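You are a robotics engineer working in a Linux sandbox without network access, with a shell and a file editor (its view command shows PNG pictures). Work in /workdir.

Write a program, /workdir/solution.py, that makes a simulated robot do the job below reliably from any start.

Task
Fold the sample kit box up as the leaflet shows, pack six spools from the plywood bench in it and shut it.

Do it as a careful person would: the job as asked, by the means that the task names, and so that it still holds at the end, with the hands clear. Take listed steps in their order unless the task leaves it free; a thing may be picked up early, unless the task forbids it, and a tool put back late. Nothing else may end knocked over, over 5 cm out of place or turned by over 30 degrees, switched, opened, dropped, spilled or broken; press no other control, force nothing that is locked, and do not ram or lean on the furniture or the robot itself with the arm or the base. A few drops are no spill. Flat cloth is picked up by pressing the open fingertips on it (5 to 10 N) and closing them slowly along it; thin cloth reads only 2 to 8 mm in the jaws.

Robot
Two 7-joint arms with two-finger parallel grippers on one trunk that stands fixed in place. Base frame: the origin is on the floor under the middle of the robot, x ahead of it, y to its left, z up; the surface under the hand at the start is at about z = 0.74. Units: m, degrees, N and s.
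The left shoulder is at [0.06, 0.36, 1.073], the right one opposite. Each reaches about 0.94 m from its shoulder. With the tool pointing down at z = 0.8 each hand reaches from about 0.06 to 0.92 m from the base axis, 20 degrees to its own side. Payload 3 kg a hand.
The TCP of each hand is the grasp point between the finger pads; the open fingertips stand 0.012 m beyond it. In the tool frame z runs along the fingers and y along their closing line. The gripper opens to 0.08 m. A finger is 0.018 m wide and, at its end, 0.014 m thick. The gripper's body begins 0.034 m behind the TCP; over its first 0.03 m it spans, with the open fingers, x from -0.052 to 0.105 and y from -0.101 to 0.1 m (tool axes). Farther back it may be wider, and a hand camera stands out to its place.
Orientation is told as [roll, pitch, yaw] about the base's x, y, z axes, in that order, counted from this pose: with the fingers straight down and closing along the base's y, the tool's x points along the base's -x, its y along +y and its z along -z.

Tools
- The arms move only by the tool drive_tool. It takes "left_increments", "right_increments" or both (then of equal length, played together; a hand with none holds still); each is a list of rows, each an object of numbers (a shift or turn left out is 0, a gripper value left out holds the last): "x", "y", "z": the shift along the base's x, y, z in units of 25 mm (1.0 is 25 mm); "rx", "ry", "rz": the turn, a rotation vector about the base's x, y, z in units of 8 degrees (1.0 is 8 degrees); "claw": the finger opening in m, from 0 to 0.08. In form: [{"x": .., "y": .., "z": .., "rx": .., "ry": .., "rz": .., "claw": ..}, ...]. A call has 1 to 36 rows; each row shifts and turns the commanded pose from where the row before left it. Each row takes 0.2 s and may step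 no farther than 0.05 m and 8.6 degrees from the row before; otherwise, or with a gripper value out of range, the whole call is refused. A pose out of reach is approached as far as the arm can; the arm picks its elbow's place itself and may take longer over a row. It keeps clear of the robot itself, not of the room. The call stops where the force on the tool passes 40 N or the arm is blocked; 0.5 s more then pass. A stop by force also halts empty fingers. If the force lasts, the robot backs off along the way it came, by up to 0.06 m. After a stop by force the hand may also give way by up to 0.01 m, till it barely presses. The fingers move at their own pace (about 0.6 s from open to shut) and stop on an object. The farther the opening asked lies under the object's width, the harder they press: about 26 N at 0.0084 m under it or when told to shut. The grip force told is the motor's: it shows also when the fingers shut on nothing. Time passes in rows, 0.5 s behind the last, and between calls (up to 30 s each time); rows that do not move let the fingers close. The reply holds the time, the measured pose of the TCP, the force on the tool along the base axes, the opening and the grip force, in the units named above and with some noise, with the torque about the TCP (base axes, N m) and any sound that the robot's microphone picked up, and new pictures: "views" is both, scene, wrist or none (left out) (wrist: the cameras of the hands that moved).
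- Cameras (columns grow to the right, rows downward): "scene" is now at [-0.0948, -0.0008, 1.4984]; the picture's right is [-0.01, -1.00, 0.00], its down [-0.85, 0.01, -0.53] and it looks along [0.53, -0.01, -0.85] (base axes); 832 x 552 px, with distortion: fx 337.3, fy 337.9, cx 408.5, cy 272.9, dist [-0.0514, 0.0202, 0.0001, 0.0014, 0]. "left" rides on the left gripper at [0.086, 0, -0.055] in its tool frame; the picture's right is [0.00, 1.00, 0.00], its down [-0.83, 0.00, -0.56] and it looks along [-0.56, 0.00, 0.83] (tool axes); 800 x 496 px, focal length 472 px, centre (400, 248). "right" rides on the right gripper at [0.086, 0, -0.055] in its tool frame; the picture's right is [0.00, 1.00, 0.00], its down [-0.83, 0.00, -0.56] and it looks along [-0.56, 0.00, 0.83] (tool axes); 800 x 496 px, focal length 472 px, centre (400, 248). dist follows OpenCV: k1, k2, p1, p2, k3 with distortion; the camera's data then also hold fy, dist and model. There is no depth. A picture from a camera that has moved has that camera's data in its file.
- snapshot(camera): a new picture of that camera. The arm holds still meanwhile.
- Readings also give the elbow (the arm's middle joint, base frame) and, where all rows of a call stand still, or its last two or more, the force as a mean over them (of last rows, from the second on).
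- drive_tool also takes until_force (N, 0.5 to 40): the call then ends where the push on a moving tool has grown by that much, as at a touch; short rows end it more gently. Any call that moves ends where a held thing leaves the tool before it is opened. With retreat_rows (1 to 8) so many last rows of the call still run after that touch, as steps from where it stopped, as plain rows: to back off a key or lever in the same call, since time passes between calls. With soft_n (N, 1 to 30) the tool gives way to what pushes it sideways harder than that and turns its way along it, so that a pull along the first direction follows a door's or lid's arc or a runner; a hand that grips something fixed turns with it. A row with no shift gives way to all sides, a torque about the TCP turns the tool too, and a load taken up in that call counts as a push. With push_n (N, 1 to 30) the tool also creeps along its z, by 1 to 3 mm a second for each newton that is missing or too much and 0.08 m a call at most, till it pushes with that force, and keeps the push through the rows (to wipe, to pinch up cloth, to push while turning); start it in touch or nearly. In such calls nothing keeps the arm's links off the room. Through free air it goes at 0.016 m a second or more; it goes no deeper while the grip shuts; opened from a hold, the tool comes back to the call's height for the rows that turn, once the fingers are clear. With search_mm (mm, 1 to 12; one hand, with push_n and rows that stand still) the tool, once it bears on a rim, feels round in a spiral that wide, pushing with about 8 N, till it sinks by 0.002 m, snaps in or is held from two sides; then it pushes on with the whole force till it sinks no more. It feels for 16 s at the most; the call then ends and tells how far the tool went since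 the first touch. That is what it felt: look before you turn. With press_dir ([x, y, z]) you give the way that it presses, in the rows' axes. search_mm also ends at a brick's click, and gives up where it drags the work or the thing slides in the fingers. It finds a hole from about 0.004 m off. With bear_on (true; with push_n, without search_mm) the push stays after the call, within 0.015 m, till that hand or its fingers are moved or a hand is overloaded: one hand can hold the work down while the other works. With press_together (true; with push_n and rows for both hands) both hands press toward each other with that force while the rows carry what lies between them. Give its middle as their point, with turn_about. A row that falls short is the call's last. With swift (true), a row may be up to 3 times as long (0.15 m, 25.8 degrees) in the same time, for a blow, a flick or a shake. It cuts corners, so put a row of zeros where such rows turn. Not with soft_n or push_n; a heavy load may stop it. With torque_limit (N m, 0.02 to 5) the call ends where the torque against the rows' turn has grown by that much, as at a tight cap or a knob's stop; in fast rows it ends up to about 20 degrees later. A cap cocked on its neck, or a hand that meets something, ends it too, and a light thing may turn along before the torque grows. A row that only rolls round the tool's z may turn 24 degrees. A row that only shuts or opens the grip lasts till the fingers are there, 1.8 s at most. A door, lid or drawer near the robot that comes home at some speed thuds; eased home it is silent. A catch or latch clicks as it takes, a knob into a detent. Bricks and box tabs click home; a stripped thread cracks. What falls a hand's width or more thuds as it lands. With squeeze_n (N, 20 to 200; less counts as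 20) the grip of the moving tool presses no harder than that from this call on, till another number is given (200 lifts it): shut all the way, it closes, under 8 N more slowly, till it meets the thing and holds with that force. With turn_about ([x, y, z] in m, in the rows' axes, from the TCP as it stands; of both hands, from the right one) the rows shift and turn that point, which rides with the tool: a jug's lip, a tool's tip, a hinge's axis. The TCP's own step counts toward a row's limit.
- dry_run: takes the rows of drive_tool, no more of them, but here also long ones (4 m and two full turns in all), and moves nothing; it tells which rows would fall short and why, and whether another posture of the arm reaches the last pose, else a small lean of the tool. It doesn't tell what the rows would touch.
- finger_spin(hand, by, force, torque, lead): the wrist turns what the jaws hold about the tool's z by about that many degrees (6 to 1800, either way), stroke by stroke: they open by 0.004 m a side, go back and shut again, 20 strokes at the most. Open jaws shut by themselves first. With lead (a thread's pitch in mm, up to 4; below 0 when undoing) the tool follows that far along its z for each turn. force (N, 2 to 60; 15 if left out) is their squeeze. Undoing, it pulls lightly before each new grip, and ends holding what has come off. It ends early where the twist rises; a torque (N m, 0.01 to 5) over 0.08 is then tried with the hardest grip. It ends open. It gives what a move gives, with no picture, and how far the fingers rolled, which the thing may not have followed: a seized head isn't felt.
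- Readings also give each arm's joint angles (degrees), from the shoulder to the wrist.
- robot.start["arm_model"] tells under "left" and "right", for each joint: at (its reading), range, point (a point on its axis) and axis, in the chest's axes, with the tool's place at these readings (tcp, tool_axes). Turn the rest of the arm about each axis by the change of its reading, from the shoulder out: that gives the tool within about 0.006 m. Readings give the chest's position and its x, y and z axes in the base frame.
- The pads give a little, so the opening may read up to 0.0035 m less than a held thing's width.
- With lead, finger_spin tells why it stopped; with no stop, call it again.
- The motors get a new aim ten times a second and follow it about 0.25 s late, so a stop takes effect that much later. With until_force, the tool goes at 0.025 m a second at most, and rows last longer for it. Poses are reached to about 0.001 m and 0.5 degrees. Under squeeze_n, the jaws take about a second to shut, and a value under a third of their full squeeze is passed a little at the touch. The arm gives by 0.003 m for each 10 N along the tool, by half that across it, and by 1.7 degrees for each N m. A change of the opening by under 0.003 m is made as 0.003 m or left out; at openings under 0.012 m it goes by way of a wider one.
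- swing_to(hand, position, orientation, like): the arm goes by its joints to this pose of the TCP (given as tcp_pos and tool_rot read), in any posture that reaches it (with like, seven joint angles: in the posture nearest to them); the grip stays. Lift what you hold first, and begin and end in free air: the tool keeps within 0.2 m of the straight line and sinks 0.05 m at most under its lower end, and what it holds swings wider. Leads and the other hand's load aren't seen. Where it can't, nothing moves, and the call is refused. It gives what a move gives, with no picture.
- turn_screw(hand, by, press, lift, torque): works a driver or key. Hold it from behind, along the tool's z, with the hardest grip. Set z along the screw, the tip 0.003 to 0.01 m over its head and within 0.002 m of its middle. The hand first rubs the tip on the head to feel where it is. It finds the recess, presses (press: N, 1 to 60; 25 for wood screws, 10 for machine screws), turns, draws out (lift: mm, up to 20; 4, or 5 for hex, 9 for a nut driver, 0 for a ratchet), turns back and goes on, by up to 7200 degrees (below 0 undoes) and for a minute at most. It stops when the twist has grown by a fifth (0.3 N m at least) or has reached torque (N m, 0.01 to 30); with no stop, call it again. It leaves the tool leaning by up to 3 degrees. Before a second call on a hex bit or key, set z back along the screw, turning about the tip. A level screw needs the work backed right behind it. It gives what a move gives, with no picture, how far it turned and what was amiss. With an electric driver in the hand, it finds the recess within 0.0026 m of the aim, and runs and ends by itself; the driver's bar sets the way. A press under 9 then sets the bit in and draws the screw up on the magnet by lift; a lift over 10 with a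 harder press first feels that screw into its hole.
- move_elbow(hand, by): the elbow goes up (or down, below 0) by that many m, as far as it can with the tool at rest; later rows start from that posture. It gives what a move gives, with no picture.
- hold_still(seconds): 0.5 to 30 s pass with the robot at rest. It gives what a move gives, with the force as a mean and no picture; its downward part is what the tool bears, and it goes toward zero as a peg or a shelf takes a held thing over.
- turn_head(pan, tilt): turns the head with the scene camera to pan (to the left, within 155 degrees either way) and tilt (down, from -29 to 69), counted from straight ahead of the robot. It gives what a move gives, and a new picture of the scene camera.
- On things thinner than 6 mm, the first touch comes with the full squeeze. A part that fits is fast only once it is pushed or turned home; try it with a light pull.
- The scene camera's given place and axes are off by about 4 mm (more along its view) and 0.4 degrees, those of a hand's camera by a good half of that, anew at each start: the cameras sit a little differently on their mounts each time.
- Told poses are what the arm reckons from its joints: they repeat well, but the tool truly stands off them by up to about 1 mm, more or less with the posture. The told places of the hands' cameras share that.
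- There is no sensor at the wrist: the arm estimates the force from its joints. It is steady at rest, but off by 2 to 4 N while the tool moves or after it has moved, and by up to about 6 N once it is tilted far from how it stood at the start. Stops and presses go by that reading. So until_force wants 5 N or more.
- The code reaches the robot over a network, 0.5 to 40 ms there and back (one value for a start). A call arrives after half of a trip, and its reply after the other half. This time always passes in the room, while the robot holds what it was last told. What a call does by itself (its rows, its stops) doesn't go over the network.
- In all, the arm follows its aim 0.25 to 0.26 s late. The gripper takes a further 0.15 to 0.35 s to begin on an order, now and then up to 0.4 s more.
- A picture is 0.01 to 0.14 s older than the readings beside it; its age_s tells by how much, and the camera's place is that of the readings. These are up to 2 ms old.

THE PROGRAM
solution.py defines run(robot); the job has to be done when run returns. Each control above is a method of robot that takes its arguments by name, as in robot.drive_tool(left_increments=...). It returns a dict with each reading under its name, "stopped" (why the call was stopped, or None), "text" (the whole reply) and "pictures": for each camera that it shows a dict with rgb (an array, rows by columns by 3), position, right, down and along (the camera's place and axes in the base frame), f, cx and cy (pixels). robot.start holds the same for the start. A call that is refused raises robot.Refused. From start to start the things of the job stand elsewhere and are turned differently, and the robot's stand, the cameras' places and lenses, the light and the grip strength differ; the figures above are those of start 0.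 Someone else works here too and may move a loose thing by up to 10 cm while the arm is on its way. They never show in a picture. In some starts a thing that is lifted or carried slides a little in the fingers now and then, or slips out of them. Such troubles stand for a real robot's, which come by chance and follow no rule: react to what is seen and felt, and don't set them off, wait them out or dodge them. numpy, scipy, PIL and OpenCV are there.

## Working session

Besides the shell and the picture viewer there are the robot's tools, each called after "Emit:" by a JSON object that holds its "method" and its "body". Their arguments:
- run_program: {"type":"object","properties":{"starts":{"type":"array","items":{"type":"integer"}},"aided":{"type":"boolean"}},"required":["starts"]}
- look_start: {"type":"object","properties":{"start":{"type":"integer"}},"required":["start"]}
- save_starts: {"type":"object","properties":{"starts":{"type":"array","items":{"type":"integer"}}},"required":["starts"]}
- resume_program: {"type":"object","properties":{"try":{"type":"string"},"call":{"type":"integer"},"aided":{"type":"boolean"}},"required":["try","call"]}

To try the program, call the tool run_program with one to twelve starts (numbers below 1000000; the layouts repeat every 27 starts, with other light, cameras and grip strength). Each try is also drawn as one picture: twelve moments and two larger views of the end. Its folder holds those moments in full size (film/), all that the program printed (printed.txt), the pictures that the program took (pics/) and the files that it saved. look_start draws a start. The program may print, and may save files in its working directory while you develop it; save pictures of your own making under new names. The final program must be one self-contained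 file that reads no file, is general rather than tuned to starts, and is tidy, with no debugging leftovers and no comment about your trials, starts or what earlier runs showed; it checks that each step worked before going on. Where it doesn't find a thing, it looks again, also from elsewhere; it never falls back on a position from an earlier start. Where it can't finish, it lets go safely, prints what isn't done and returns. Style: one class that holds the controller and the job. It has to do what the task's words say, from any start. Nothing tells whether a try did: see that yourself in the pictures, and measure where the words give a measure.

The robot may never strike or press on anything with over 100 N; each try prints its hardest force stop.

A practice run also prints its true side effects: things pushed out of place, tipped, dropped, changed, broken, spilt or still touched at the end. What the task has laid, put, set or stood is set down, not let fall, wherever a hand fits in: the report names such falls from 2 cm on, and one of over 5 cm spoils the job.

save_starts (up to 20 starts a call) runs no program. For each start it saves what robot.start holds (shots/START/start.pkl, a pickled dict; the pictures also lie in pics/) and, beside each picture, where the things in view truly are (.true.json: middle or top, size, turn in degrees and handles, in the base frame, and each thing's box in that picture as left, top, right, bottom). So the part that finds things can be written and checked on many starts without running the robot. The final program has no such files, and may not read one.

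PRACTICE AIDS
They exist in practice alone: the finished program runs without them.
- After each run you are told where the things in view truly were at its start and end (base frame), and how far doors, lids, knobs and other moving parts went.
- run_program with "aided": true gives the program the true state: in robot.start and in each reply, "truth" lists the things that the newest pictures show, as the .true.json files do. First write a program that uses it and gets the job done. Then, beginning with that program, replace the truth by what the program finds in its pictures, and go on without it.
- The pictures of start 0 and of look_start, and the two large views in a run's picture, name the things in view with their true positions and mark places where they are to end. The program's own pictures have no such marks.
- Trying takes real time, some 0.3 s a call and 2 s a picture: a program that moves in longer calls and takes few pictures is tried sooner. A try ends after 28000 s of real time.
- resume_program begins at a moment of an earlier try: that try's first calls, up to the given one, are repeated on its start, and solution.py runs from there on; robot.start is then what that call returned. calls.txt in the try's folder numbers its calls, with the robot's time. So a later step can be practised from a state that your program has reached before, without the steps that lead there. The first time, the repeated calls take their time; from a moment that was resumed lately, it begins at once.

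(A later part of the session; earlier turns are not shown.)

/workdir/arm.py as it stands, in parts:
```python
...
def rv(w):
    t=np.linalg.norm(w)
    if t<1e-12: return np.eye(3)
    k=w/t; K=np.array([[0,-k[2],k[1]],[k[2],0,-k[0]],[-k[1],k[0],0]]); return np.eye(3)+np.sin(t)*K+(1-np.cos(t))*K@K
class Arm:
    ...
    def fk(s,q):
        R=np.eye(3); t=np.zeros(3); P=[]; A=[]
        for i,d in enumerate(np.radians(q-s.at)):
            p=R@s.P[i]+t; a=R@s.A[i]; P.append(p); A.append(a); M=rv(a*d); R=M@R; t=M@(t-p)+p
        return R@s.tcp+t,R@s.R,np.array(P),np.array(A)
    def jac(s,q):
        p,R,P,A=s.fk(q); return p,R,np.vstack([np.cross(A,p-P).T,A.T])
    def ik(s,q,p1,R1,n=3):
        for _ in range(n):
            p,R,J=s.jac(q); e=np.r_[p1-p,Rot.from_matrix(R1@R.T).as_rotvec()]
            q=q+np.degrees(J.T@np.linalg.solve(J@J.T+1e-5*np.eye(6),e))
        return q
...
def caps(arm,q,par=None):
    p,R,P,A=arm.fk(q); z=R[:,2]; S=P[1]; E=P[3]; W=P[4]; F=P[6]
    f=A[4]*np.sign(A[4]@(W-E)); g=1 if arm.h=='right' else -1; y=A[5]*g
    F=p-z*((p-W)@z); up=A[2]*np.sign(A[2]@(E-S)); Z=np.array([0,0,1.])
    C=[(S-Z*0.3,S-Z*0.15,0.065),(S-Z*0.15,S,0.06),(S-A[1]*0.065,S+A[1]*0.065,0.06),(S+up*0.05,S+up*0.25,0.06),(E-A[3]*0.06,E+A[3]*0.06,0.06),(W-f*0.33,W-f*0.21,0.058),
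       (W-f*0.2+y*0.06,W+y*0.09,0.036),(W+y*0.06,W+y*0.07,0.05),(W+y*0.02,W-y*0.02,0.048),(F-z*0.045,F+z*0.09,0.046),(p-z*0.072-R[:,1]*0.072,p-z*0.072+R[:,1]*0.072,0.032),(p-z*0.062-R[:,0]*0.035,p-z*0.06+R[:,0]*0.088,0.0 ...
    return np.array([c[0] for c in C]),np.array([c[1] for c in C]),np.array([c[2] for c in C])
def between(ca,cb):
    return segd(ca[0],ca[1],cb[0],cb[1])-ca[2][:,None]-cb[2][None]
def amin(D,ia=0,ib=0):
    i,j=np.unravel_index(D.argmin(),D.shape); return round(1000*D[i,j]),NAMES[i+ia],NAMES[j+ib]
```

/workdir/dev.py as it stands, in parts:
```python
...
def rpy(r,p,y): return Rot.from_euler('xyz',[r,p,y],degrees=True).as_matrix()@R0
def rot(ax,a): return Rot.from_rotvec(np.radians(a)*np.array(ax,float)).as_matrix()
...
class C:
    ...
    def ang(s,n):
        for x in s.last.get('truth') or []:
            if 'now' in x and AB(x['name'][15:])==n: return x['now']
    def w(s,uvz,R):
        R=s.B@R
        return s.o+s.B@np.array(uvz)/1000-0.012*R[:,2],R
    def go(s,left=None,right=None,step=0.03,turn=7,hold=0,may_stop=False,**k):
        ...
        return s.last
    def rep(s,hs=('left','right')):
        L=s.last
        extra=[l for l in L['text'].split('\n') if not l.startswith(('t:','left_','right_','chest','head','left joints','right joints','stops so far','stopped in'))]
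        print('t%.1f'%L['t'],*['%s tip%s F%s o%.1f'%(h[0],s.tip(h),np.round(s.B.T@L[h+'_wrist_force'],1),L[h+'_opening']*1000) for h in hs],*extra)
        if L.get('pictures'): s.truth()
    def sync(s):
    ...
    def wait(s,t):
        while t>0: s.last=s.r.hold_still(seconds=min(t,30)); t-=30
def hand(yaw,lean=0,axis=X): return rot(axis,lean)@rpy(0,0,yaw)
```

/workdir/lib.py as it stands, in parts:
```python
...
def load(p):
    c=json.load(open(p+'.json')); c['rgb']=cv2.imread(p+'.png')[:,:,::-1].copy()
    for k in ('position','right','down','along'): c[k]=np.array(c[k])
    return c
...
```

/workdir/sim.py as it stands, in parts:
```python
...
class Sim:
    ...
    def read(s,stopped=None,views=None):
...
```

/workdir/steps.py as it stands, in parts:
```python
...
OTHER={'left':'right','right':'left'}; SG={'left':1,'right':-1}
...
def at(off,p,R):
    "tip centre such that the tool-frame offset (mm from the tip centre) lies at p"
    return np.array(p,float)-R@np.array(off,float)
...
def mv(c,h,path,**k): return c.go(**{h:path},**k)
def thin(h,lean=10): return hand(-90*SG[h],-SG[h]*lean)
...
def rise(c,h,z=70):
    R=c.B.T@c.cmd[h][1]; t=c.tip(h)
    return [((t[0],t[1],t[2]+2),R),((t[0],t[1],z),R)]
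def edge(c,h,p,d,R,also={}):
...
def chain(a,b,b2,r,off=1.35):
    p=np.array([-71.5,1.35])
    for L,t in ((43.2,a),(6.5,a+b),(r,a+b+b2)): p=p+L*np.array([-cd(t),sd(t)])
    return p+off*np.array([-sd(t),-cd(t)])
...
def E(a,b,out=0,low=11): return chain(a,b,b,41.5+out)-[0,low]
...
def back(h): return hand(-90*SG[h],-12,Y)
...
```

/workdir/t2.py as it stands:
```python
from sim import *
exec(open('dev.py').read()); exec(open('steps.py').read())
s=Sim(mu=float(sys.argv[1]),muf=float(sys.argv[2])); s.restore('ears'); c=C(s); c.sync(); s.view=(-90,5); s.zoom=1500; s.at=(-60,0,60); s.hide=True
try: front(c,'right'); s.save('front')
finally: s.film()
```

```bash
cd /workdir && cat steps.py && cat arm.py
```

```text
def hand(yaw,lean=0,axis=X): return rot(axis,lean)@rpy(0,0,yaw)
OTHER={'left':'right','right':'left'}; SG={'left':1,'right':-1}
def sd(a): return np.sin(np.radians(a))
def cd(a): return np.cos(np.radians(a))
def at(off,p,R):
    "tip centre such that the tool-frame offset (mm from the tip centre) lies at p"
    return np.array(p,float)-R@np.array(off,float)
def corner(R,d,gap=0):
    "offset of the square finger edge that faces direction d"
    return (0,np.sign(R[:,1]@d)*(14+gap/2),0)
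def mv(c,h,path,**k): return c.go(**{h:path},**k)
def thin(h,lean=10): return hand(-90*SG[h],-SG[h]*lean)
def press(h,u,v,depth=9,R=None,claw=50):
    if R is None: R=thin(h,12)
    return [((u,v,65),R,claw),((u,v,9),R,claw,20),((u,v,3),R,claw,1.5),((u,v,4-depth),R,claw,2)]
def rise(c,h,z=70):
    R=c.B.T@c.cmd[h][1]; t=c.tip(h)
    return [((t[0],t[1],t[2]+2),R),((t[0],t[1],z),R)]
def edge(c,h,p,d,R,also={}):
    "p: point of the card's edge, d: inward direction. Leaves the finger bearing on it; returns the edge found and the table's height"
    p=np.array([p[0],p[1],0.]); q=p+d*18
    c.go(**{h:[(q+Z*65,R,0),(q+Z*8,R,0,20),(q+Z*3,R,0,1.3),(q+Z*0.5,R,0,2)]},**also)
    z0=c.tip(h)[2]-2.7; o=p-d*18
    mv(c,h,[(q+Z*(z0+6),R,0),(o+Z*(z0+6),R,0),(o+Z*(z0+2),R,0,2),(o+Z*(z0+0.7),R,0,0.7)])
    F0=c.force(h)@d; s=-13; z=z0+0.7; z+=np.clip(z0+0.7-c.tip(h)[2],-0.5,0.5)
    for i in range(6):
        mv(c,h,[(p+d*s+Z*z,R,0,2)])
        F=F0-c.force(h)@d
        if F>6: break
        s+=min((8.5-F)/3.3,2)
    else: raise Abort
    return p+d*((c.tip(h)-p)@d+14),z-0.7
def side(c,h,u0=0):
    g=SG[h]; o=OTHER[h]; R=hand(0)
    e,z0=edge(c,h,(u0,g*137.4),-g*Y,R,{o:press(o,0,-g*50)}); e=abs(e[1]); print('edge',e,z0)
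    def P(a,r,Rr,off=1.35,dz=0): return (at(corner(Rr,-g*Y),(u0,g*(e-43.4+r*cd(a)+off*sd(a)),z0+1.35+r*sd(a)-off*cd(a)+dz),Rr),Rr,0)
    mv(c,h,[P(a,39.9,R,0.65) for a in range(3,40,3)],step=0.004,views='wrist')
    if c.ang(h[0]+'s')<25: raise Abort
    mv(c,h,[P(24,45,R),P(12,46,R),P(3,46,R)],step=0.01)
    path=[P(a,42.4,R,dz=-np.interp(a,(12,50,80),(7,5,9))) for a in range(12,81,6)]
    def W(a): return P(a,33,hand(0,-g*np.interp(a,(80,120),(0,18))))
    def now():
        t=c.tip(h)+c.B.T@c.pose(h)[1]@corner(W(150)[1],-g*Y); return np.degrees(np.arctan2(t[2]-z0-1.35,g*t[1]-e+43.4))+2.3
    mv(c,h,path+[W(a) for a in (90,100,110,120,128,133,138,143,148,152,155)],step=0.007); print('angle',now())
    c.wait(4); print('angle',now()); c.wait(6); print('angle',now()); c.snap(h)
    mv(c,h,[W(135),W(120),W(100),((u0,g*135,40),R,0),((u0,g*150,75),R,0)],step=0.02)
def ear(c,h,d,end=148):
    g=SG[h]; r=40 if d>0 else 45; z=26
    def P(a,claw,dv=0,dz=0):
        return (np.array([d*(68.3+r*cd(a)),g*(94+dv-r*sd(a)),z+dz]),hand(-g*(a if d>0 else 180-a)),claw)
    mv(c,h,[P(0,44,16,40),P(0,44,16),P(0,30,10),P(0,14,4),P(0,0,2),P(0,0,1),P(0,0,0)],turn=8.5)
    mv(c,h,[P(a,0) for a in np.linspace(0,end,19)[1:]],turn=8.5,views='wrist'); c.wait(4)
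    mv(c,h,[P(a,0) for a in np.linspace(end,100,8)[1:]]+[P(100,16)]*3+[P(100,16,0,40)],turn=8.5,views='wrist')
def chain(a,b,b2,r,off=1.35):
    p=np.array([-71.5,1.35])
    for L,t in ((43.2,a),(6.5,a+b),(r,a+b+b2)): p=p+L*np.array([-cd(t),sd(t)])
    return p+off*np.array([-sd(t),-cd(t)])
def front1(c,h):
    g=SG[h]; o=OTHER[h]; R=hand(-90*g); v=g*35; H=hand(180,10,Y); G=60
    c.go(**{h:[((-145,g*90,75),R,0)],o:[((60,-g*80,75),hand(g*135),80),((28,-g*10,75),H,80)]},turn=8.5)
    e,z0=edge(c,h,(-163,v),X,R,{o:[((28,-g*10,z+1),H,80,st) for z,st in ((60,30),(9,20),(3,1.5),(-6,2))]}); du=e[0]+163.2; print('edge',e,z0)
    def Q(p,gap=0): return (np.array([p[0]+du-14-gap/2,v,p[1]+z0]),R,gap)
    mv(c,h,[Q(chain(a,min(a*0.7,12),min(a*0.6,11),np.interp(a,(0,25),(38.3,40)),0.65)) for a in list(np.arange(1,15,1.5))+list(range(16,57,3))],step=0.007,hold=3,views='both')
    if c.ang('FW')<30: raise Abort
    p=chain(55,12,11,40,0.65)
    mv(c,h,[Q(p+[-8,2]),Q(p+[-24,0]),Q(E(19,0,9)+[0,30]),Q(E(19,0,9))],step=0.02,views='both')
    mv(c,h,[Q(E(a,b,-1),min(G,max(0,2*(a-40)))) for a,b in ((19,2),(22,4),(26,7),(32,9),(38,10),(44,10),(50,10),(56,10),(62,10),(68,11))]+[Q(chain(a,b,10,32),G) for a,b in ((74,12),(80,13),(86,14),(92,17))],step=0.007,views='both')
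    c.wait(4)
    mv(c,h,[Q(chain(a,b,b2,32),G) for a,b,b2 in ((85,10,6),(70,8,3),(55,6,0))]+[Q(E(42,0),G)],step=0.015,views='both')
def E(a,b,out=0,low=11): return chain(a,b,b,41.5+out)-[0,low]
def front2(c,h,z0=0,du=0):
    g=SG[h]; o=OTHER[h]; R=hand(-90*g); v=g*55; H=hand(180,20,Y); G=40
    def Q(p,gap=0): return (np.array([p[0]+du-14-gap/2,v,p[1]+z0]),R,gap)
    def T(th,u,press=0):
        half=94+31.2*cd(th)-50*sd(th)
        return ((u,1,z0+1.35+31.2*sd(th)+50*cd(th)-press),H,min(80,2*(half-12.5)))
    c.go(**{o:[((28,-g*10,56),hand(180,10,Y),80),((70,1,56),H,80),((70,1,46),H,80,5)],h:[Q(E(42,0),G)]},views='both')
    mv(c,o,[T(th,u,p) for th,u,p in ((77,70,0),(80,69,1),(83,68,1),(86,66,1))],step=0.001,views='both')
    mv(c,o,[T(th,u,p) for th,u,p in ((89,64,1),(92,62,1),(93,60,3),(93,60,8))],step=0.001,views='both')
    if min(c.ang('ls'),c.ang('rs'))<86: raise Abort
    mv(c,h,[Q(E(a,b),G) for a,b in ((52,0),(60,1),(67,3),(74,5))]+[Q(chain(a,b,b2,32),G) for a,b,b2 in ((80,10,5),(86,14,6),(90,18,10))],step=0.007,views='both')
    mv(c,h,[Q(chain(90,b,14,r),G) for b,r in ((24,32),(32,33),(40,34),(50,35),(60,36),(68,37),(76,38))],step=0.007,views='both')
    c.arms()
    def S(f,r,clear):
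        p=chain(90,90,f,r); u0=-72.85-clear
        return (np.array([(p[0]+u0)/2+du,v,p[1]+z0]),R,p[0]-u0)
    mv(c,h,[S(0,27,3),S(10,28,3),S(20,29,2)],step=0.003,views='both')
    mv(c,h,[S(30,30,1),S(40,30,0),S(50,30,0)],step=0.003,views='both')
    mv(c,h,[S(58,30,0),S(66,30,0),S(74,30,0),S(82,30,0)],step=0.002,views='both')
    p=S(90,30,0)[0]
    mv(c,h,[(p,R,0)],hold=5,views='both'); c.wait(2)
    mv(c,h,[(p,R,24)],hold=4); mv(c,h,[(p+[0,0,60],R,24)],views='both')
    mv(c,o,[T(92,62,1),((62,1,45),H),((64,0,75),H,80)],step=0.005,views='both')
def front(c,h):
    g=SG[h]; o=OTHER[h]; R=hand(-90*g); v=g*55; H=hand(180,20,Y); G=40
    c.go(**{h:[((-145,g*90,75),R,0)],o:[((60,-g*80,75),hand(g*135),30),((46,-g*8,75),H,30)]},turn=8.5)
    e,z0=edge(c,h,(-163,v),X,R,{o:[((46,-g*8,z+2),H,30,st) for z,st in ((60,30),(9,20),(3,1.5),(-6,2))]}); du=e[0]+163.2; print('edge',e,z0)
    def Q(p,gap=0): return (np.array([p[0]+du-14-gap/2,v,p[1]+z0]),R,gap)
    mv(c,h,[Q(chain(a,min(a*0.7,12),min(a*0.6,11),np.interp(a,(0,25),(38.3,40)),0.65)) for a in list(np.arange(1,15,1.5))+list(range(16,57,3))],step=0.007,hold=3,views='both')
    if c.ang('FW')<30: raise Abort
    p=chain(55,12,11,40,0.65)
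    mv(c,h,[Q(p+[-8,2]),Q(p+[-24,0]),Q(E(19,0,9)+[0,30]),Q(E(19,0,9))],step=0.02,views='both')
    mv(c,h,[Q(E(a,b,-1),min(G,max(0,2*(a-40)))) for a,b in ((19,2),(22,4),(26,7),(32,9),(38,10),(44,10),(50,10),(56,10),(62,10),(68,11))]+[Q(chain(a,b,10,32),G) for a,b in ((74,12),(80,13),(86,14),(90,17))],step=0.007,views='both')
    mv(c,h,[Q(chain(90,b,14,r),G) for b,r in ((24,32),(32,33),(40,34))],step=0.007,views='both')
    mv(c,h,[Q(chain(90,b,14,r),G) for b,r in ((50,35),(60,36),(68,37),(76,38))],step=0.007,views='both')
    c.arms()
    def S(f,r,clear):
        p=chain(90,90,f,r); u0=-72.85-clear
        return (np.array([(p[0]+u0)/2+du,v,p[1]+z0]),R,p[0]-u0)
    mv(c,h,[S(0,27,3),S(10,28,3),S(20,29,2)],step=0.003,views='both')
    mv(c,h,[S(30,30,1),S(40,30,0),S(50,30,0)],step=0.003,views='both')
    mv(c,h,[S(58,30,0),S(66,30,0),S(74,30,0),S(82,30,0)],step=0.002,views='both')
    p=S(90,30,0)[0]
    mv(c,h,[(p,R,0)],hold=5,views='both'); c.wait(2)
    mv(c,h,[(p,R,24)],hold=4); mv(c,h,[(p+[0,0,60],R,24)],views='both')
    mv(c,o,rise(c,o),views='both')
def back(h): return hand(-90*SG[h],-12,Y)
def walls(c,snap):
    side(c,'right')
    c.go(right=[((0,-150,75),thin('right'),50)],left=rise(c,'left')); c.go(left=[((0,160,75),hand(0),0)]); snap()
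    side(c,'left'); c.go(right=rise(c,'right')+[((-115,-78,70),back('right'),0)]); snap(); c.go(right=press('right',-115,-78,8,back('right'),0))
    ear(c,'left',1); c.go(left=[((30,120,66),hand(-110),30)]); ear(c,'left',-1)
    c.go(right=rise(c,'right')+[((-60,-160,70),thin('right'),30),((60,-160,70),hand(0),30)],left=[((0,90,70),thin('left'),50)]); snap(); c.go(left=press('left',170,80,7))
    ear(c,'right',1); ear(c,'right',-1); c.go(left=rise(c,'left'),right=[((-100,-100,75),hand(90),0)]); snap()
import numpy as np, pickle
from scipy.spatial.transform import Rotation as Rot
AM=pickle.load(open('/workdir/shots/0/start.pkl','rb'))['arm_model']; CH=np.array([0,0,1.073])
def rv(w):
    t=np.linalg.norm(w)
    if t<1e-12: return np.eye(3)
    k=w/t; K=np.array([[0,-k[2],k[1]],[k[2],0,-k[0]],[-k[1],k[0],0]]); return np.eye(3)+np.sin(t)*K+(1-np.cos(t))*K@K
class Arm:
    def __init__(s,h):
        m=AM[h]; s.h=h; s.at=np.array(m['at']); s.P=np.array(m['point'])+CH; s.A=np.array(m['axis']); s.A/=np.linalg.norm(s.A,axis=1)[:,None]
        s.tcp=np.array(m['tcp'])+CH; s.R=np.array(m['tool_axes']).T; s.lim=np.array(m['range'])
    def fk(s,q):
        R=np.eye(3); t=np.zeros(3); P=[]; A=[]
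        for i,d in enumerate(np.radians(q-s.at)):
            p=R@s.P[i]+t; a=R@s.A[i]; P.append(p); A.append(a); M=rv(a*d); R=M@R; t=M@(t-p)+p
        return R@s.tcp+t,R@s.R,np.array(P),np.array(A)
    def jac(s,q):
        p,R,P,A=s.fk(q); return p,R,np.vstack([np.cross(A,p-P).T,A.T])
    def ik(s,q,p1,R1,n=3):
        for _ in range(n):
            p,R,J=s.jac(q); e=np.r_[p1-p,Rot.from_matrix(R1@R.T).as_rotvec()]
            q=q+np.degrees(J.T@np.linalg.solve(J@J.T+1e-5*np.eye(6),e))
        return q
def segd(a0,a1,b0,b1):
    "distances between all pairs of segments (n,3),(m,3)"
    d1=(a1-a0)[:,None]; d2=(b1-b0)[None]; r=a0[:,None]-b0[None]
    a=(d1*d1).sum(-1)+1e-12; e=(d2*d2).sum(-1)+1e-12; f=(d2*r).sum(-1); c=(d1*r).sum(-1); b=(d1*d2).sum(-1)
    s=np.clip((b*f-c*e)/(a*e-b*b+1e-14),0,1); t=np.clip((b*s+f)/e,0,1); s=np.clip((b*t-c)/a,0,1)
    return np.linalg.norm(r+d1*s[...,None]-d2*t[...,None],axis=-1)
NAMES=['base','l1','l2','upper','elbow','fore','plate','cap','l6','l7','hand','cam']
def caps(arm,q,par=None):
    p,R,P,A=arm.fk(q); z=R[:,2]; S=P[1]; E=P[3]; W=P[4]; F=P[6]
    f=A[4]*np.sign(A[4]@(W-E)); g=1 if arm.h=='right' else -1; y=A[5]*g
    F=p-z*((p-W)@z); up=A[2]*np.sign(A[2]@(E-S)); Z=np.array([0,0,1.])
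    C=[(S-Z*0.3,S-Z*0.15,0.065),(S-Z*0.15,S,0.06),(S-A[1]*0.065,S+A[1]*0.065,0.06),(S+up*0.05,S+up*0.25,0.06),(E-A[3]*0.06,E+A[3]*0.06,0.06),(W-f*0.33,W-f*0.21,0.058),
       (W-f*0.2+y*0.06,W+y*0.09,0.036),(W+y*0.06,W+y*0.07,0.05),(W+y*0.02,W-y*0.02,0.048),(F-z*0.045,F+z*0.09,0.046),(p-z*0.072-R[:,1]*0.072,p-z*0.072+R[:,1]*0.072,0.032),(p-z*0.062-R[:,0]*0.035,p-z*0.06+R[:,0]*0.088,0.02)]
    return np.array([c[0] for c in C]),np.array([c[1] for c in C]),np.array([c[2] for c in C])
def between(ca,cb):
    return segd(ca[0],ca[1],cb[0],cb[1])-ca[2][:,None]-cb[2][None]
def amin(D,ia=0,ib=0):
    i,j=np.unravel_index(D.argmin(),D.shape); return round(1000*D[i,j]),NAMES[i+ia],NAMES[j+ib]
```

View /workdir/start0/pics/000_scene.png

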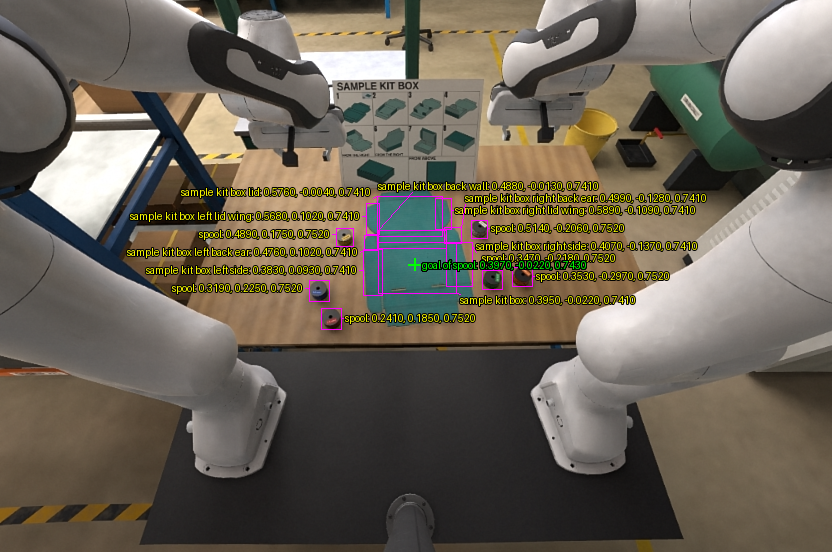

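```bash
cd /workdir && ls runs/021_start0 runs/021_start0/pics && ls tmp | head -80 && cat runs/021_start0/solution.py | tail -22
```

```text
runs/021_start0:
calls.txt
film
film.png
pics
printed.txt
solution.py

runs/021_start0/pics:
000_left.json
000_left.png
000_right.json
000_right.png
000_scene.json
000_scene.png
008_right.json
008_right.png
016_right.json
016_right.png
021_scene.json
021_scene.png
027_left.json
027_left.png
035_left.json
035_left.png
039_scene.json
039_scene.png
043_left.json
043_left.png
046_left.json
046_left.png
050_left.json
050_left.png
053_left.json
053_left.png
056_scene.json
056_scene.png
060_right.json
060_right.png
063_right.json
063_right.png
066_right.json
066_right.png
069_right.json
069_right.png
071_scene.json
071_scene.png
079_right.json
079_right.png
079_scene.json
079_scene.png
080_right.json
080_right.png
080_scene.json
080_scene.png
081_right.json
081_right.png
081_scene.json
081_scene.png
082_scene.json
082_scene.png
a.png
a1.png
b.png
ears.pkl
front.pkl
grid.png
o1.txt
o2.txt
sides.pkl
z0.png
    p=S(90,30,0)[0]
    mv(c,h,[(p,R,0)],hold=5,views='both'); c.wait(2)
    mv(c,h,[(p,R,24)],hold=4); mv(c,h,[(p+[0,0,60],R,24)],views='both')
    mv(c,o,rise(c,o),views='both')
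def back(h): return hand(-90*SG[h],-12,Y)
def walls(c,snap):
    side(c,'right')
    c.go(right=[((0,-150,75),thin('right'),50)],left=rise(c,'left')); c.go(left=[((0,160,75),hand(0),0)]); snap()
    side(c,'left'); c.go(right=rise(c,'right')+[((-115,-78,70),back('right'),0)]); snap(); c.go(right=press('right',-115,-78,8,back('right'),0))
    ear(c,'left',1); c.go(left=[((30,120,66),hand(-110),30)]); ear(c,'left',-1)
    c.go(right=rise(c,'right')+[((-60,-160,70),thin('right'),30),((60,-160,70),hand(0),30)],left=[((0,90,70),thin('left'),50)]); snap(); c.go(left=press('left',170,80,7))
    ear(c,'right',1); ear(c,'right',-1); c.go(left=rise(c,'left'),right=[((-100,-100,75),hand(90),0)]); snap()
def run(robot):
    import time
    c=C(robot); print('wall',time.time())
    def snap(): c.snap('scene'); c.sync()
    try:
        c.sync()
        c.go(left=[((0,120,120),thin('left'),50)],right=[((0,-160,120),hand(0),0)],turn=8.5)
        walls(c,snap); front(c,'right'); c.go(right=[((-40,-150,150),hand(90),0)],views='both')
    except Abort: print('abort')
    print('wall',time.time())
```

View /workdir/runs/021_start0/pics/082_scene.png

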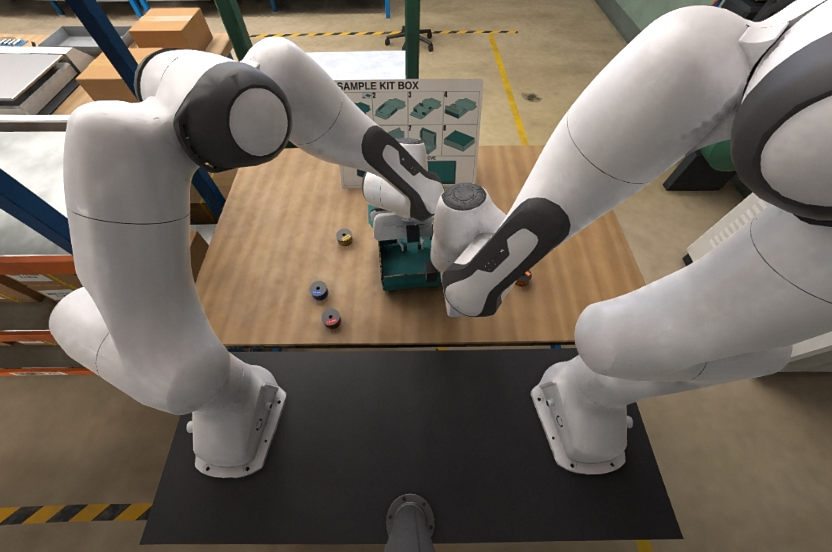

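```bash
cd /workdir && cat >> arm.py <<'EOF'
def swivel(arm,q):
    p,R,P,A=arm.fk(q); S,E,W=P[1],P[3],P[4]; a=(W-S)/np.linalg.norm(W-S); up=np.array([0,0,1.])-a*a[2]; up/=np.linalg.norm(up)
    out=np.cross(up,a)*(1 if arm.h=='left' else -1)
    return np.degrees(np.arctan2((E-S)@out,(E-S)@up))
def track(arm,q,p1,R1,psi=None,n=None):
    "straight move to a pose; with psi, the elbow is steered to that swivel on the way"
    p0,R0,_,_=arm.fk(q); w=Rot.from_matrix(R1@R0.T).as_rotvec(); s0=swivel(arm,q)
    n=n or int(max(np.linalg.norm(p1-p0)/0.02,np.linalg.norm(w)/0.1,0 if psi is None else abs(psi-s0)/4))+1
    for i in range(1,n+1):
        p=p0+(p1-p0)*i/n; R=rv(w*i/n)@R0; q=arm.ik(q,p,R,2)
        if psi is not None:
            N=np.linalg.svd(arm.jac(q)[2])[2][-1]; s=swivel(arm,q); d=(swivel(arm,q+N*0.1)-s)/0.1
            q=arm.ik(q+N*np.clip((s0+(psi-s0)*i/n-s)/d,-15,15),p,R,2)
    return q
EOF
cat > k1.py <<'EOF'
from arm import *
exec(open('dev.py').read()); exec(open('steps.py').read())
A={h:Arm(h) for h in ('left','right')}
print(A['left'].lim.T, A['right'].lim.T)
L=[(0.395,-0.022,6),(0.486,-0.128,16),(0.418,0,20),(0.375,0.012,15),(0.576,0.013,5),(0.466,-0.116,-7),(0.38,-0.089,11),(0.428,-0.055,-13),(0.495,0.022,-19)]
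def W(l,t,R):
    B=rot(Z,l[2]); R=B@R; return np.array([l[0],l[1],0.74])+B@np.array(t)/1000-0.012*R[:,2],R
def reach(h,l,t,R,psi):
    q=A[h].at.copy(); p,Rr=W(l,t,R); y=Rot.from_matrix(Rr@R0).as_euler('ZYX',degrees=True)[0]
    if y*SG[h]>90: y-=360*SG[h]
    q=track(A[h],q,p,rpy(0,0,y/2),psi); return track(A[h],q,p,Rr,psi)
for l in L:
  for h in ('left','right'):
    g=SG[h]; o=OTHER[h]; out=[]
    for H,ph,pw,ln in ((hand(180,20,Y),20,20,0),(hand(180,20,Y),60,30,0),(hand(180,20,Y),60,30,12),(hand(0,28,Y),60,30,0),(hand(0,28,Y),60,30,12)):
        qo=reach(o,l,(50,-g*8,0),H,ph); co=caps(A[o],qo); r=[]
        for t in ((-95,g*55,82),(-55,g*55,50),(-68,g*55,15)):
            q=reach(h,l,t,thin(h,ln),pw); D=between(caps(A[h],q),co); D[10:,10:]=1; r.append(amin(D))
        m=min(np.minimum(qo-A[o].lim[:,0],A[o].lim[:,1]-qo).min(),999)
        out.append('%4d %5s/%-5s m%3d'%(*min(r),m))
    q=reach(h,l,(-182,g*55,0),thin(h,0),30); c_=caps(A[h],q)
    print(l,h[0],' |'.join(out),'q4 %.0f'%q[3],amin(between([x[6:] for x in c_],[x[:3] for x in c_]),6))
EOF
python3 k1.py
```

```text
[[-164.  -99. -164.    6. -164.  -33. -209.]
 [ 164.   99.  164.  174.  164.  179.  119.]] [[-164.  -99. -164.    6. -164.  -33. -209.]
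 [ 164.   99.  164.  174.  164.  179.  119.]]
(0.395, -0.022, 6) l   -1    l7/plate m 55 |  22  hand/l7    m 28 |  34  hand/l7    m 28 |  37  hand/l7    m 27 |  47  hand/l7    m 27 q4 148 (110, 'plate', 'l2')
(0.395, -0.022, 6) r   13    l7/plate m 57 |  22  hand/l7    m 28 |  34  hand/l7    m 28 |  37  hand/l7    m 26 |  47  hand/l7    m 26 q4 158 (64, 'plate', 'l2')
(0.486, -0.128, 16) l  -19    l7/plate m 52 |   5    l7/plate m 27 |  34  hand/l7    m 27 |  28    l7/plate m 26 |  47  hand/l7    m 26 q4 122 (228, 'plate', 'l2')
(0.486, -0.128, 16) r   22  hand/l7    m 42 |  22  hand/l7    m 21 |  34  hand/l7    m 21 |  37  hand/l7    m 19 |  47  hand/l7    m 19 q4 160 (56, 'plate', 'l2')
(0.418, 0, 20) l  -10    l7/plate m 53 |  19    l7/plate m 27 |  34  hand/l7    m 27 |  37  hand/l7    m 25 |  47  hand/l7    m 25 q4 144 (132, 'plate', 'l2')
(0.418, 0, 20) r   22  hand/l7    m 52 |  22  hand/l7    m 28 |  34  hand/l7    m 28 |  37  hand/l7    m 27 |  47  hand/l7    m 27 q4 156 (71, 'plate', 'l2')
(0.375, 0.012, 15) l   -5    l7/plate m 56 |  22  hand/l7    m 28 |  34  hand/l7    m 28 |  37  hand/l7    m 26 |  47  hand/l7    m 26 q4 150 (101, 'plate', 'l2')
(0.375, 0.012, 15) r   22  hand/l7    m 46 |  22  hand/l7    m 29 |  34  hand/l7    m 29 |  37  hand/l7    m 28 |  47  hand/l7    m 28 q4 157 (66, 'plate', 'l2')
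(0.576, 0.013, 5) l  -12    l7/plate m 36 |   8    l7/plate m 18 |  34  hand/l7    m 18 |  27    l7/plate m 15 |  47  hand/l7    m 15 q4 137 (165, 'plate', 'l2')
(0.576, 0.013, 5) r   -5    l7/plate m 40 |  22  hand/l7    m 20 |  34  hand/l7    m 20 |  37  hand/l7    m 18 |  47  hand/l7    m 18 q4 137 (168, 'plate', 'l2')
(0.466, -0.116, -7) l   -2    l7/plate m 55 |  22  hand/l7    m 28 |  34  hand/l7    m 28 |  37  hand/l7    m 27 |  47  hand/l7    m 27 q4 136 (173, 'plate', 'l2')
(0.466, -0.116, -7) r   -2    l7/plate m 41 |  22  hand/l7    m 20 |  34  hand/l7    m 20 |  37  hand/l7    m 18 |  47  hand/l7    m 18 q4 158 (61, 'plate', 'l2')
(0.38, -0.089, 11) l   -6    l7/plate m 46 |  22  hand/l7    m 30 |  34  hand/l7    m 30 |  37  hand/l7    m 29 |  47  hand/l7    m 29 q4 138 (164, 'plate', 'l2')
(0.38, -0.089, 11) r   22  hand/l7    m 54 |  22  hand/l7    m 26 |  34  hand/l7    m 26 |  37  hand/l7    m 25 |  47  hand/l7    m 25 q4 167 (27, 'plate', 'l2')
(0.428, -0.055, -13) l   11    l7/plate m 51 |  22  hand/l7    m 29 |  34  hand/l7    m 29 |  37  hand/l7    m 27 |  47  hand/l7    m 27 q4 148 (112, 'plate', 'l2')
(0.428, -0.055, -13) r   -6    l7/plate m 49 |  22  hand/l7    m 25 |  34  hand/l7    m 25 |  37  hand/l7    m 23 |  47  hand/l7    m 23 q4 153 (86, 'plate', 'l2')
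(0.495, 0.022, -19) l   19    l7/plate m 50 |  22  hand/l7    m 25 |  34  hand/l7    m 25 |  37  hand/l7    m 23 |  47  hand/l7    m 23 q4 151 (99, 'plate', 'l2')
(0.495, 0.022, -19) r  -19    l7/plate m 48 |   5    l7/plate m 24 |  34  hand/l7    m 24 |  27    l7/plate m 22 |  47  hand/l7    m 22 q4 136 (172, 'plate', 'l2')
```

```bash
cd /workdir && ls pics runs runs/003_start0/pics 2>/dev/null | head -70; python3 - <<'EOF'
import json
T=json.load(open('shots/0/pics/000_scene.true.json'))
T=T if isinstance(T,list) else T.get('things',T)
for x in T:
    if 'spool' not in x['name'] or 'goal' in x['name']: print(x)
print([x for x in T if x['name']=='spool'][0])
EOF
```

```text
pics:

runs:
002_start1
003_start0
004_start0
005_start0
006_start0
007_start0
008_start0
009_start0
010_start0
011_start0
012_start0
013_start0
014_start0
015_start0
016_start0
017_start0
018_start0
019_start0
020_start0
020_start4
021_start0
021_start4
022_start0
023_start0

runs/003_start0/pics:
000_left.json
000_left.png
000_right.json
000_right.png
000_scene.json
000_scene.png
002_left.json
002_left.png
003_left.json
003_left.png
004_left.json
004_left.png
006_left.json
006_left.png
007_left.json
007_left.png
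007_scene.json
007_scene.png
008_left.json
008_left.png
008_scene.json
008_scene.png
009_left.json
009_left.png
009_scene.json
009_scene.png
{'name': 'sample kit box', 'centre': [0.395, -0.022, 0.741], 'size': [0.188, 0.143, 0.003], 'yaw': -84.0, 'tilt': 0, 'foot_top_z': [0.74, 0.743], 'box': [378, 242, 456, 293]}
{'name': 'sample kit box inside', 'top': [0.397, -0.022, 0.743], 'size': [0.161, 0.106], 'yaw': -84.0}
{'name': 'sample kit box left lid wing', 'centre': [0.568, 0.102, 0.741], 'handles': [[0.576, 0.113, 0.741]], 'moves': 'turns', 'axis': [0.99, 0.1, 0.0], 'pivot': [0.567, 0.085, 0.741], 'now': 0.0, 'shut_open': [90.0, 0.0], 'box': [366, 203, 379, 234]}
{'name': 'sample kit box left back ear', 'centre': [0.476, 0.102, 0.741], 'handles': [[0.494, 0.095, 0.741]], 'moves': 'turns', 'axis': [0.1, -0.99, 0.0], 'pivot': [0.451, 0.1, 0.741], 'now': 0.0, 'shut_open': [90.0, 0.0], 'box': [364, 235, 377, 250]}
{'name': 'sample kit box right lid wing', 'centre': [0.589, -0.109, 0.741], 'handles': [[0.6, -0.118, 0.741]], 'moves': 'turns', 'axis': [-0.99, -0.1, 0.0], 'pivot': [0.585, -0.093, 0.741], 'now': 0.0, 'shut_open': [90.0, 0.0], 'box': [435, 198, 451, 229]}
{'name': 'sample kit box right back ear', 'centre': [0.499, -0.128, 0.741], 'handles': [[0.517, -0.122, 0.741]], 'moves': 'turns', 'axis': [0.1, -0.99, 0.0], 'pivot': [0.475, -0.131, 0.741], 'now': 0.0, 'shut_open': [90.0, 0.0], 'box': [444, 227, 461, 243]}
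{'name': 'sample kit box left side', 'centre': [0.383, 0.093, 0.741], 'moves': 'turns', 'axis': [0.99, 0.1, 0.0], 'pivot': [0.386, 0.071, 0.741], 'now': 0.0, 'shut_open': [90.0, 0.0], 'box': [363, 249, 382, 295]}
{'name': 'sample kit box lid', 'centre': [0.576, -0.004, 0.741], 'moves': 'turns', 'axis': [0.1, -0.99, 0.0], 'pivot': [0.509, -0.011, 0.741], 'now': 0.0, 'shut_open': [90.0, 0.0], 'box': [377, 196, 442, 236]}
{'name': 'sample kit box back wall', 'centre': [0.488, -0.013, 0.741], 'moves': 'turns', 'axis': [0.1, -0.99, 0.0], 'pivot': [0.466, -0.015, 0.741], 'now': -0.0, 'shut_open': [90.0, 0.0], 'box': [378, 230, 446, 248]}
{'name': 'sample kit box right side', 'centre': [0.407, -0.137, 0.741], 'moves': 'turns', 'axis': [-0.99, -0.1, 0.0], 'pivot': [0.405, -0.116, 0.741], 'now': 0.0, 'shut_open': [90.0, 0.0], 'box': [446, 242, 472, 286]}
{'name': 'spool', 'centre': [0.489, 0.175, 0.752], 'size': [0.044, 0.044, 0.024], 'yaw': -54.0, 'tilt': 0, 'foot_top_z': [0.74, 0.764], 'box': [336, 228, 353, 246]}
```

```bash
cd /workdir && python3 - <<'EOF'
import json,glob
seen={}
for f in glob.glob('shots/*/pics/*.true.json'):
    T=json.load(open(f)); T=T if isinstance(T,list) else T.get('things',T)
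    for x in T:
        if x['name'] not in seen: seen[x['name']]=x
for n,x in seen.items():
    if 'lid wing' in n or 'ear' in n or 'side' in n: continue
    print(x)
import cv2, numpy as np
ims=[cv2.resize(cv2.imread('runs/003_start0/pics/%03d_left.png'%i),(400,248)) for i in (2,3,4,6,7,8)]
cv2.imwrite('tmp/a.png',np.vstack([np.hstack(ims[:3]),np.hstack(ims[3:])]))
EOF
```

```text
{'name': 'sample kit box', 'centre': [0.493, 0.03, 0.741], 'size': [0.188, 0.143, 0.003], 'yaw': -88.0, 'tilt': 0, 'foot_top_z': [0.74, 0.743], 'box': [391, 227, 478, 285]}
{'name': 'spool', 'centre': [0.438, 0.31, 0.752], 'size': [0.044, 0.044, 0.024], 'yaw': -47.0, 'tilt': 0, 'foot_top_z': [0.74, 0.764], 'box': [299, 246, 320, 268]}
{'name': 'sample kit box back wall', 'centre': [0.587, 0.032, 0.741], 'moves': 'turns', 'axis': [0.03, -1.0, 0.0], 'pivot': [0.565, 0.031, 0.741], 'now': -0.0, 'shut_open': [90.0, 0.0], 'box': [399, 214, 478, 234]}
{'name': 'sample kit box front wall', 'centre': [0.4, 0.027, 0.741], 'moves': 'turns', 'axis': [-0.03, 1.0, 0.0], 'pivot': [0.422, 0.028, 0.741], 'now': -0.0, 'shut_open': [90.0, 0.0], 'box': [387, 275, 477, 302]}
{'name': 'sample kit box wall top', 'centre': [0.375, 0.026, 0.741], 'moves': 'turns', 'axis': [-0.03, 1.0, 0.0], 'pivot': [0.379, 0.026, 0.741], 'now': -0.0, 'shut_open': [90.0, 0.0], 'box': [389, 292, 475, 303]}
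{'name': 'sample kit box lid', 'centre': [0.674, 0.034, 0.741], 'moves': 'turns', 'axis': [0.03, -1.0, 0.0], 'pivot': [0.608, 0.033, 0.741], 'now': 0.0, 'shut_open': [90.0, 0.0], 'box': [403, 177, 478, 221]}
{'name': 'sample kit box lid flap', 'centre': [0.668, 0.09, 0.741], 'handles': [[0.677, 0.093, 0.741]], 'moves': 'turns', 'axis': [0.34, -0.94, 0.0], 'pivot': [0.651, 0.084, 0.741], 'now': 0.0, 'shut_open': [90.0, 0.0], 'box': [401, 185, 464, 201]}
{'name': 'sample kit box inner wall', 'centre': [0.35, -0.168, 0.741], 'handles': [[0.337, -0.172, 0.741]], 'moves': 'turns', 'axis': [-0.28, 0.96, 0.0], 'pivot': [0.37, -0.162, 0.741], 'now': -0.0, 'shut_open': [90.0, 0.0], 'box': [374, 296, 461, 353]}
{'name': 'box leaflet', 'centre': [0.789, -0.03, 0.873], 'size': [0.42, 0.193, 0.265], 'yaw': -90.0, 'tilt': 0, 'foot_top_z': [0.74, 1.005], 'box': [310, 46, 493, 180]}
```

View /workdir/tmp/a.png

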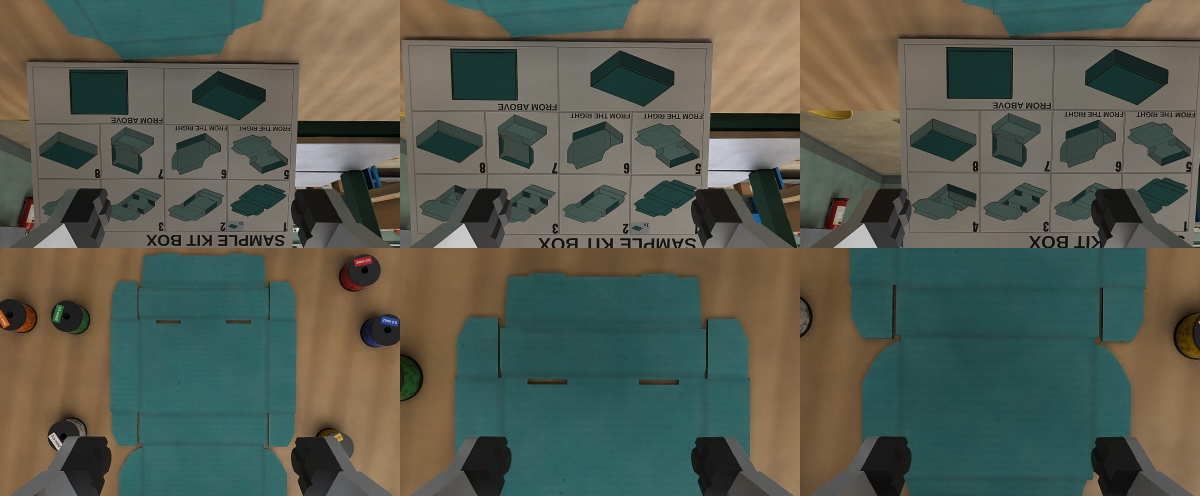

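```bash
cd /workdir && python3 - <<'EOF'
s=open('dev.py').read()
s=s.replace("    def rep(s,hs=", '''    def swing(s,h,t,R,psi):
        p,Rr=s.w(t,R)
        if 'left_joint angles' not in s.last: return s.go(**{h:[(t,R)]},turn=8.5)
        q=track(Arm(h),np.array(s.last[h+'_joint angles']),p,Rr,psi)
        s.last=s.r.swing_to(hand=h,position=p.tolist(),orientation=Rot.from_matrix(Rr@R0).as_euler('xyz',degrees=True).tolist(),like=q.tolist())
        s.cmd[h]=(p,Rr); s.rep([h]); print('   like',q.round(),'got',s.last[h+'_joint angles'])
    def clear(s):
        if 'left_joint angles' not in s.last: return ''
        D=between(*[caps(Arm(h),np.array(s.last[h+'_joint angles'])) for h in ('left','right')]); D[10:,10:]=1
        return '%d %s/%s'%amin(D)
    def rep(s,hs=''')
s=s.replace("*extra)\n","*extra,s.clear())\n")
open('dev.py','w').write(s)
s=open('steps.py').read()
a=s.index('def front1'); b=s.index('def E(a,b'); c=s.index('def front2'); d=s.index('def back(h)')
open('old_front.py','w').write(s[a:d])
new='''def E(a,b,out=0,low=11): return chain(a,b,b,41.5+out)-[0,low]
def front(c,h):
    g=SG[h]; o=OTHER[h]; R=hand(-90*g); v=g*50; H=hand(0,28,Y); G=40
    c.swing(o,(50,-g*8,110),H,60); c.swing(h,(-145,g*70,110),R,30)
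    e,z0=edge(c,h,(-163,v),X,R,{o:[((50,-g*8,z+2),H,30,st) for z,st in ((60,30),(9,20),(3,1.5),(-6,2))]}); du=e[0]+163.2; print('edge',e,z0)
    def Q(p,gap=0): return (np.array([p[0]+du-14-gap/2,v,p[1]+z0]),R,gap)
    mv(c,h,[Q(chain(a,min(a*0.7,12),min(a*0.6,11),np.interp(a,(0,25),(38.3,40)),0.65)) for a in list(np.arange(1,15,1.5))+list(range(16,57,3))],step=0.007,hold=3,views='both')
    if c.ang('FW')<30: raise Abort
    p=chain(55,12,11,40,0.65); R=thin(h,12)
    mv(c,h,[Q(p+[-8,2]),Q(p+[-24,0]),Q(E(19,0,9)+[0,30]),Q(E(19,0,9))],step=0.02,views='both')
    mv(c,h,[Q(E(a,b,-1),min(G,max(0,2*(a-40)))) for a,b in ((19,2),(22,4),(26,7),(32,9),(38,10),(44,10),(50,10),(56,10),(62,10),(68,11))]+[Q(chain(a,b,10,32),G) for a,b in ((74,12),(80,13),(86,14),(90,17))],step=0.007,views='both')
    mv(c,h,[Q(chain(90,b,14,r),G) for b,r in ((24,32),(32,33),(40,34))],step=0.007,views='both')
    mv(c,h,[Q(chain(90,b,14,r),G) for b,r in ((50,35),(60,36),(68,37),(76,38))],step=0.007,views='both')
    def S(f,r,clear):
        p=chain(90,90,f,r); u0=-72.85-clear
        return (np.array([(p[0]+u0)/2+du,v,p[1]+z0]),R,p[0]-u0)
    mv(c,h,[S(0,27,3),S(10,28,3),S(20,29,2)],step=0.003,views='both')
    mv(c,h,[S(30,30,1),S(40,30,0),S(50,30,0)],step=0.003,views='both')
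    mv(c,h,[S(58,30,0),S(66,30,0),S(74,30,0),S(82,30,0)],step=0.002,views='both')
    p=S(90,30,0)[0]
    mv(c,h,[(p,R,0)],hold=5,views='both'); c.wait(2)
    mv(c,h,[(p,R,24)],hold=4); mv(c,h,[(p+[0,0,60],R,24)],views='both')
    mv(c,o,rise(c,o),views='both')
'''
open('steps.py','w').write(s[:a]+new+s[d:])
EOF
cat > e.py <<'EOF'
def run(robot):
    c=C(robot)
    try:
        c.sync()
        c.go(left=[((120,78,110),thin('left'),50)],right=[((-120,-100,110),hand(90),0)])
        front(c,'right'); c.go(right=[((-60,-150,150),hand(90),0)],views='both')
    except Abort: print('abort')
EOF
cat > mk.sh <<'EOF'
cat arm.py dev.py steps.py e.py > solution.py
EOF
sh mk.sh; sed -i 's/^from sim import \*/from sim import *\nfrom arm import */' t2.py; python3 t2.py 0.5 1.0 | cut -c1-200
```

```text
t147.8 l tip[ 50.   8. 110.] F[-0. -0.  0.] o50.0  
t148.9 r tip[-145.  -70.  110.] F[-0.1  0.1  0. ] o0.0  
t152.4 l tip[50.4  7.   6. ] F[ 1.6 -6.7 28.1] o28.8 r tip[-145.   -49.9    2.6] F[-0.   0.3  5.9] o-0.0  
t154.3 r tip[-181.   -50.     0.6] F[-0. -0. -0.] o0.0  
t155.4 r tip[-176.5  -50.     0.6] F[-2.4 -0.1  0.1] o-0.2  
t156.1 r tip[-175.7  -50.2    0.7] F[-7.5 -1.1  0.3] o-0.5  
edge [-161.7  -50.     0. ] -0.1000000000000002
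t162.0 r tip[-121.3  -50.1   83.3] F[-5.3 -0.3  4.9] o-0.3  
    BOX [0.3962, -0.0213, 0.7412] -83.99 t0.1, FW=56.3, IN=9.7, TOP=10.8, lbe=88.5, lfe=88.4, ls=92.5, rbe=87.6, rfe=89.0, rs=92.2
t164.1 r tip[-179.2  -50.    21.6] F[-0. -0. -0.] o0.0  
    BOX [0.3962, -0.0211, 0.7413] -84.15 t0.1, FW=23.5, lbe=88.6, lfe=88.4, ls=92.6, rbe=87.5, rfe=89.1, rs=92.2
t169.4 r tip[-90.2 -49.4  80.5] F[-7.1  3.1  2.1] o38.8  
    BOX [0.3957, -0.0202, 0.7441] -84.08 t2.4, BW=2.6, FW=90.7, IN=10.5, TOP=13.3, lbe=88.0, lfe=89.5, ls=92.7, rbe=87.8, rfe=90.0, rs=92.1
t170.5 r tip[-75.  -49.4  71.6] F[-9.5  2.8  3.1] o38.4  
    BOX [0.3959, -0.0202, 0.7452] -83.97 t3.2, BW=3.4, FW=91.1, IN=11.4, TOP=43.6, lbe=88.1, lfe=89.6, ls=92.7, rbe=87.9, rfe=90.1, rs=92.1
t172.2 r tip[-60.8 -50.   49.3] F[-5.7  0.1  5.4] o39.1  
    BOX [0.3955, -0.0205, 0.7412] -83.96 t0.1, FW=91.1, IN=12.3, TOP=74.9, lbe=86.9, lfe=89.9, ls=92.5, rbe=87.8, rfe=90.1, rs=92.2
t173.9 r tip[-55.5 -50.   38.9] F[-4.7  0.2  8.5] o36.8  
    BOX [0.3955, -0.0204, 0.7412] -83.96 t0.0, FW=91.3, IN=11.8, TOP=92.3, lbe=87.1, lfe=90.0, ls=92.5, rbe=87.9, rfe=90.0, rs=92.2
t175.6 r tip[-57.4 -50.6  26.8] F[-0.7 -3.4 12.3] o29.9  
    BOX [0.3954, -0.0209, 0.7412] -83.76 t0.1, FW=91.3, IN=27.1, TOP=101.9, lbe=86.8, lfe=90.1, ls=92.5, rbe=87.9, rfe=90.1, rs=92.1
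t177.7 r tip[-65.3 -51.3  20.7] F[-3.4 -6.8 16.1] o16.7  
    BOX [0.3947, -0.0214, 0.7412] -83.48 t0.1, FW=89.2, IN=60.7, TOP=100.7, lbe=86.3, lfe=90.3, ls=92.4, rbe=87.7, rfe=89.6, rs=92.1
   click
t179.4 r tip[-68.9 -50.9  20.4] F[-10.3  -4.7  16.7] o8.3  
    BOX [0.3946, -0.0211, 0.7412] -83.5 t0.0, FW=90.4, IN=87.2, TOP=92.8, lbe=86.2, lfe=90.3, ls=92.4, rbe=87.6, rfe=89.7, rs=92.0
t183.2 r tip[-66.8 -50.   14.4] F[ 0. -0. -0.] o24.0  
t184.1 r tip[-66.8 -50.   74.4] F[0. 0. 0.] o24.0  
    BOX [0.3942, -0.021, 0.7413] -83.58 t0.0, FW=88.1, IN=79.9, TOP=83.4, lbe=86.2, lfe=90.3, ls=92.4, rbe=87.5, rfe=89.4, rs=91.9
t185.4 l tip[50.2  7.1 70. ] F[-0. -0.  0.] o30.0  
    BOX [0.3941, -0.0202, 0.7414] -83.57 t0.0, FW=87.9, IN=79.9, TOP=83.2, lbe=86.9, lfe=89.4, ls=92.2, rbe=87.5, rfe=89.4, rs=91.9
hits
```

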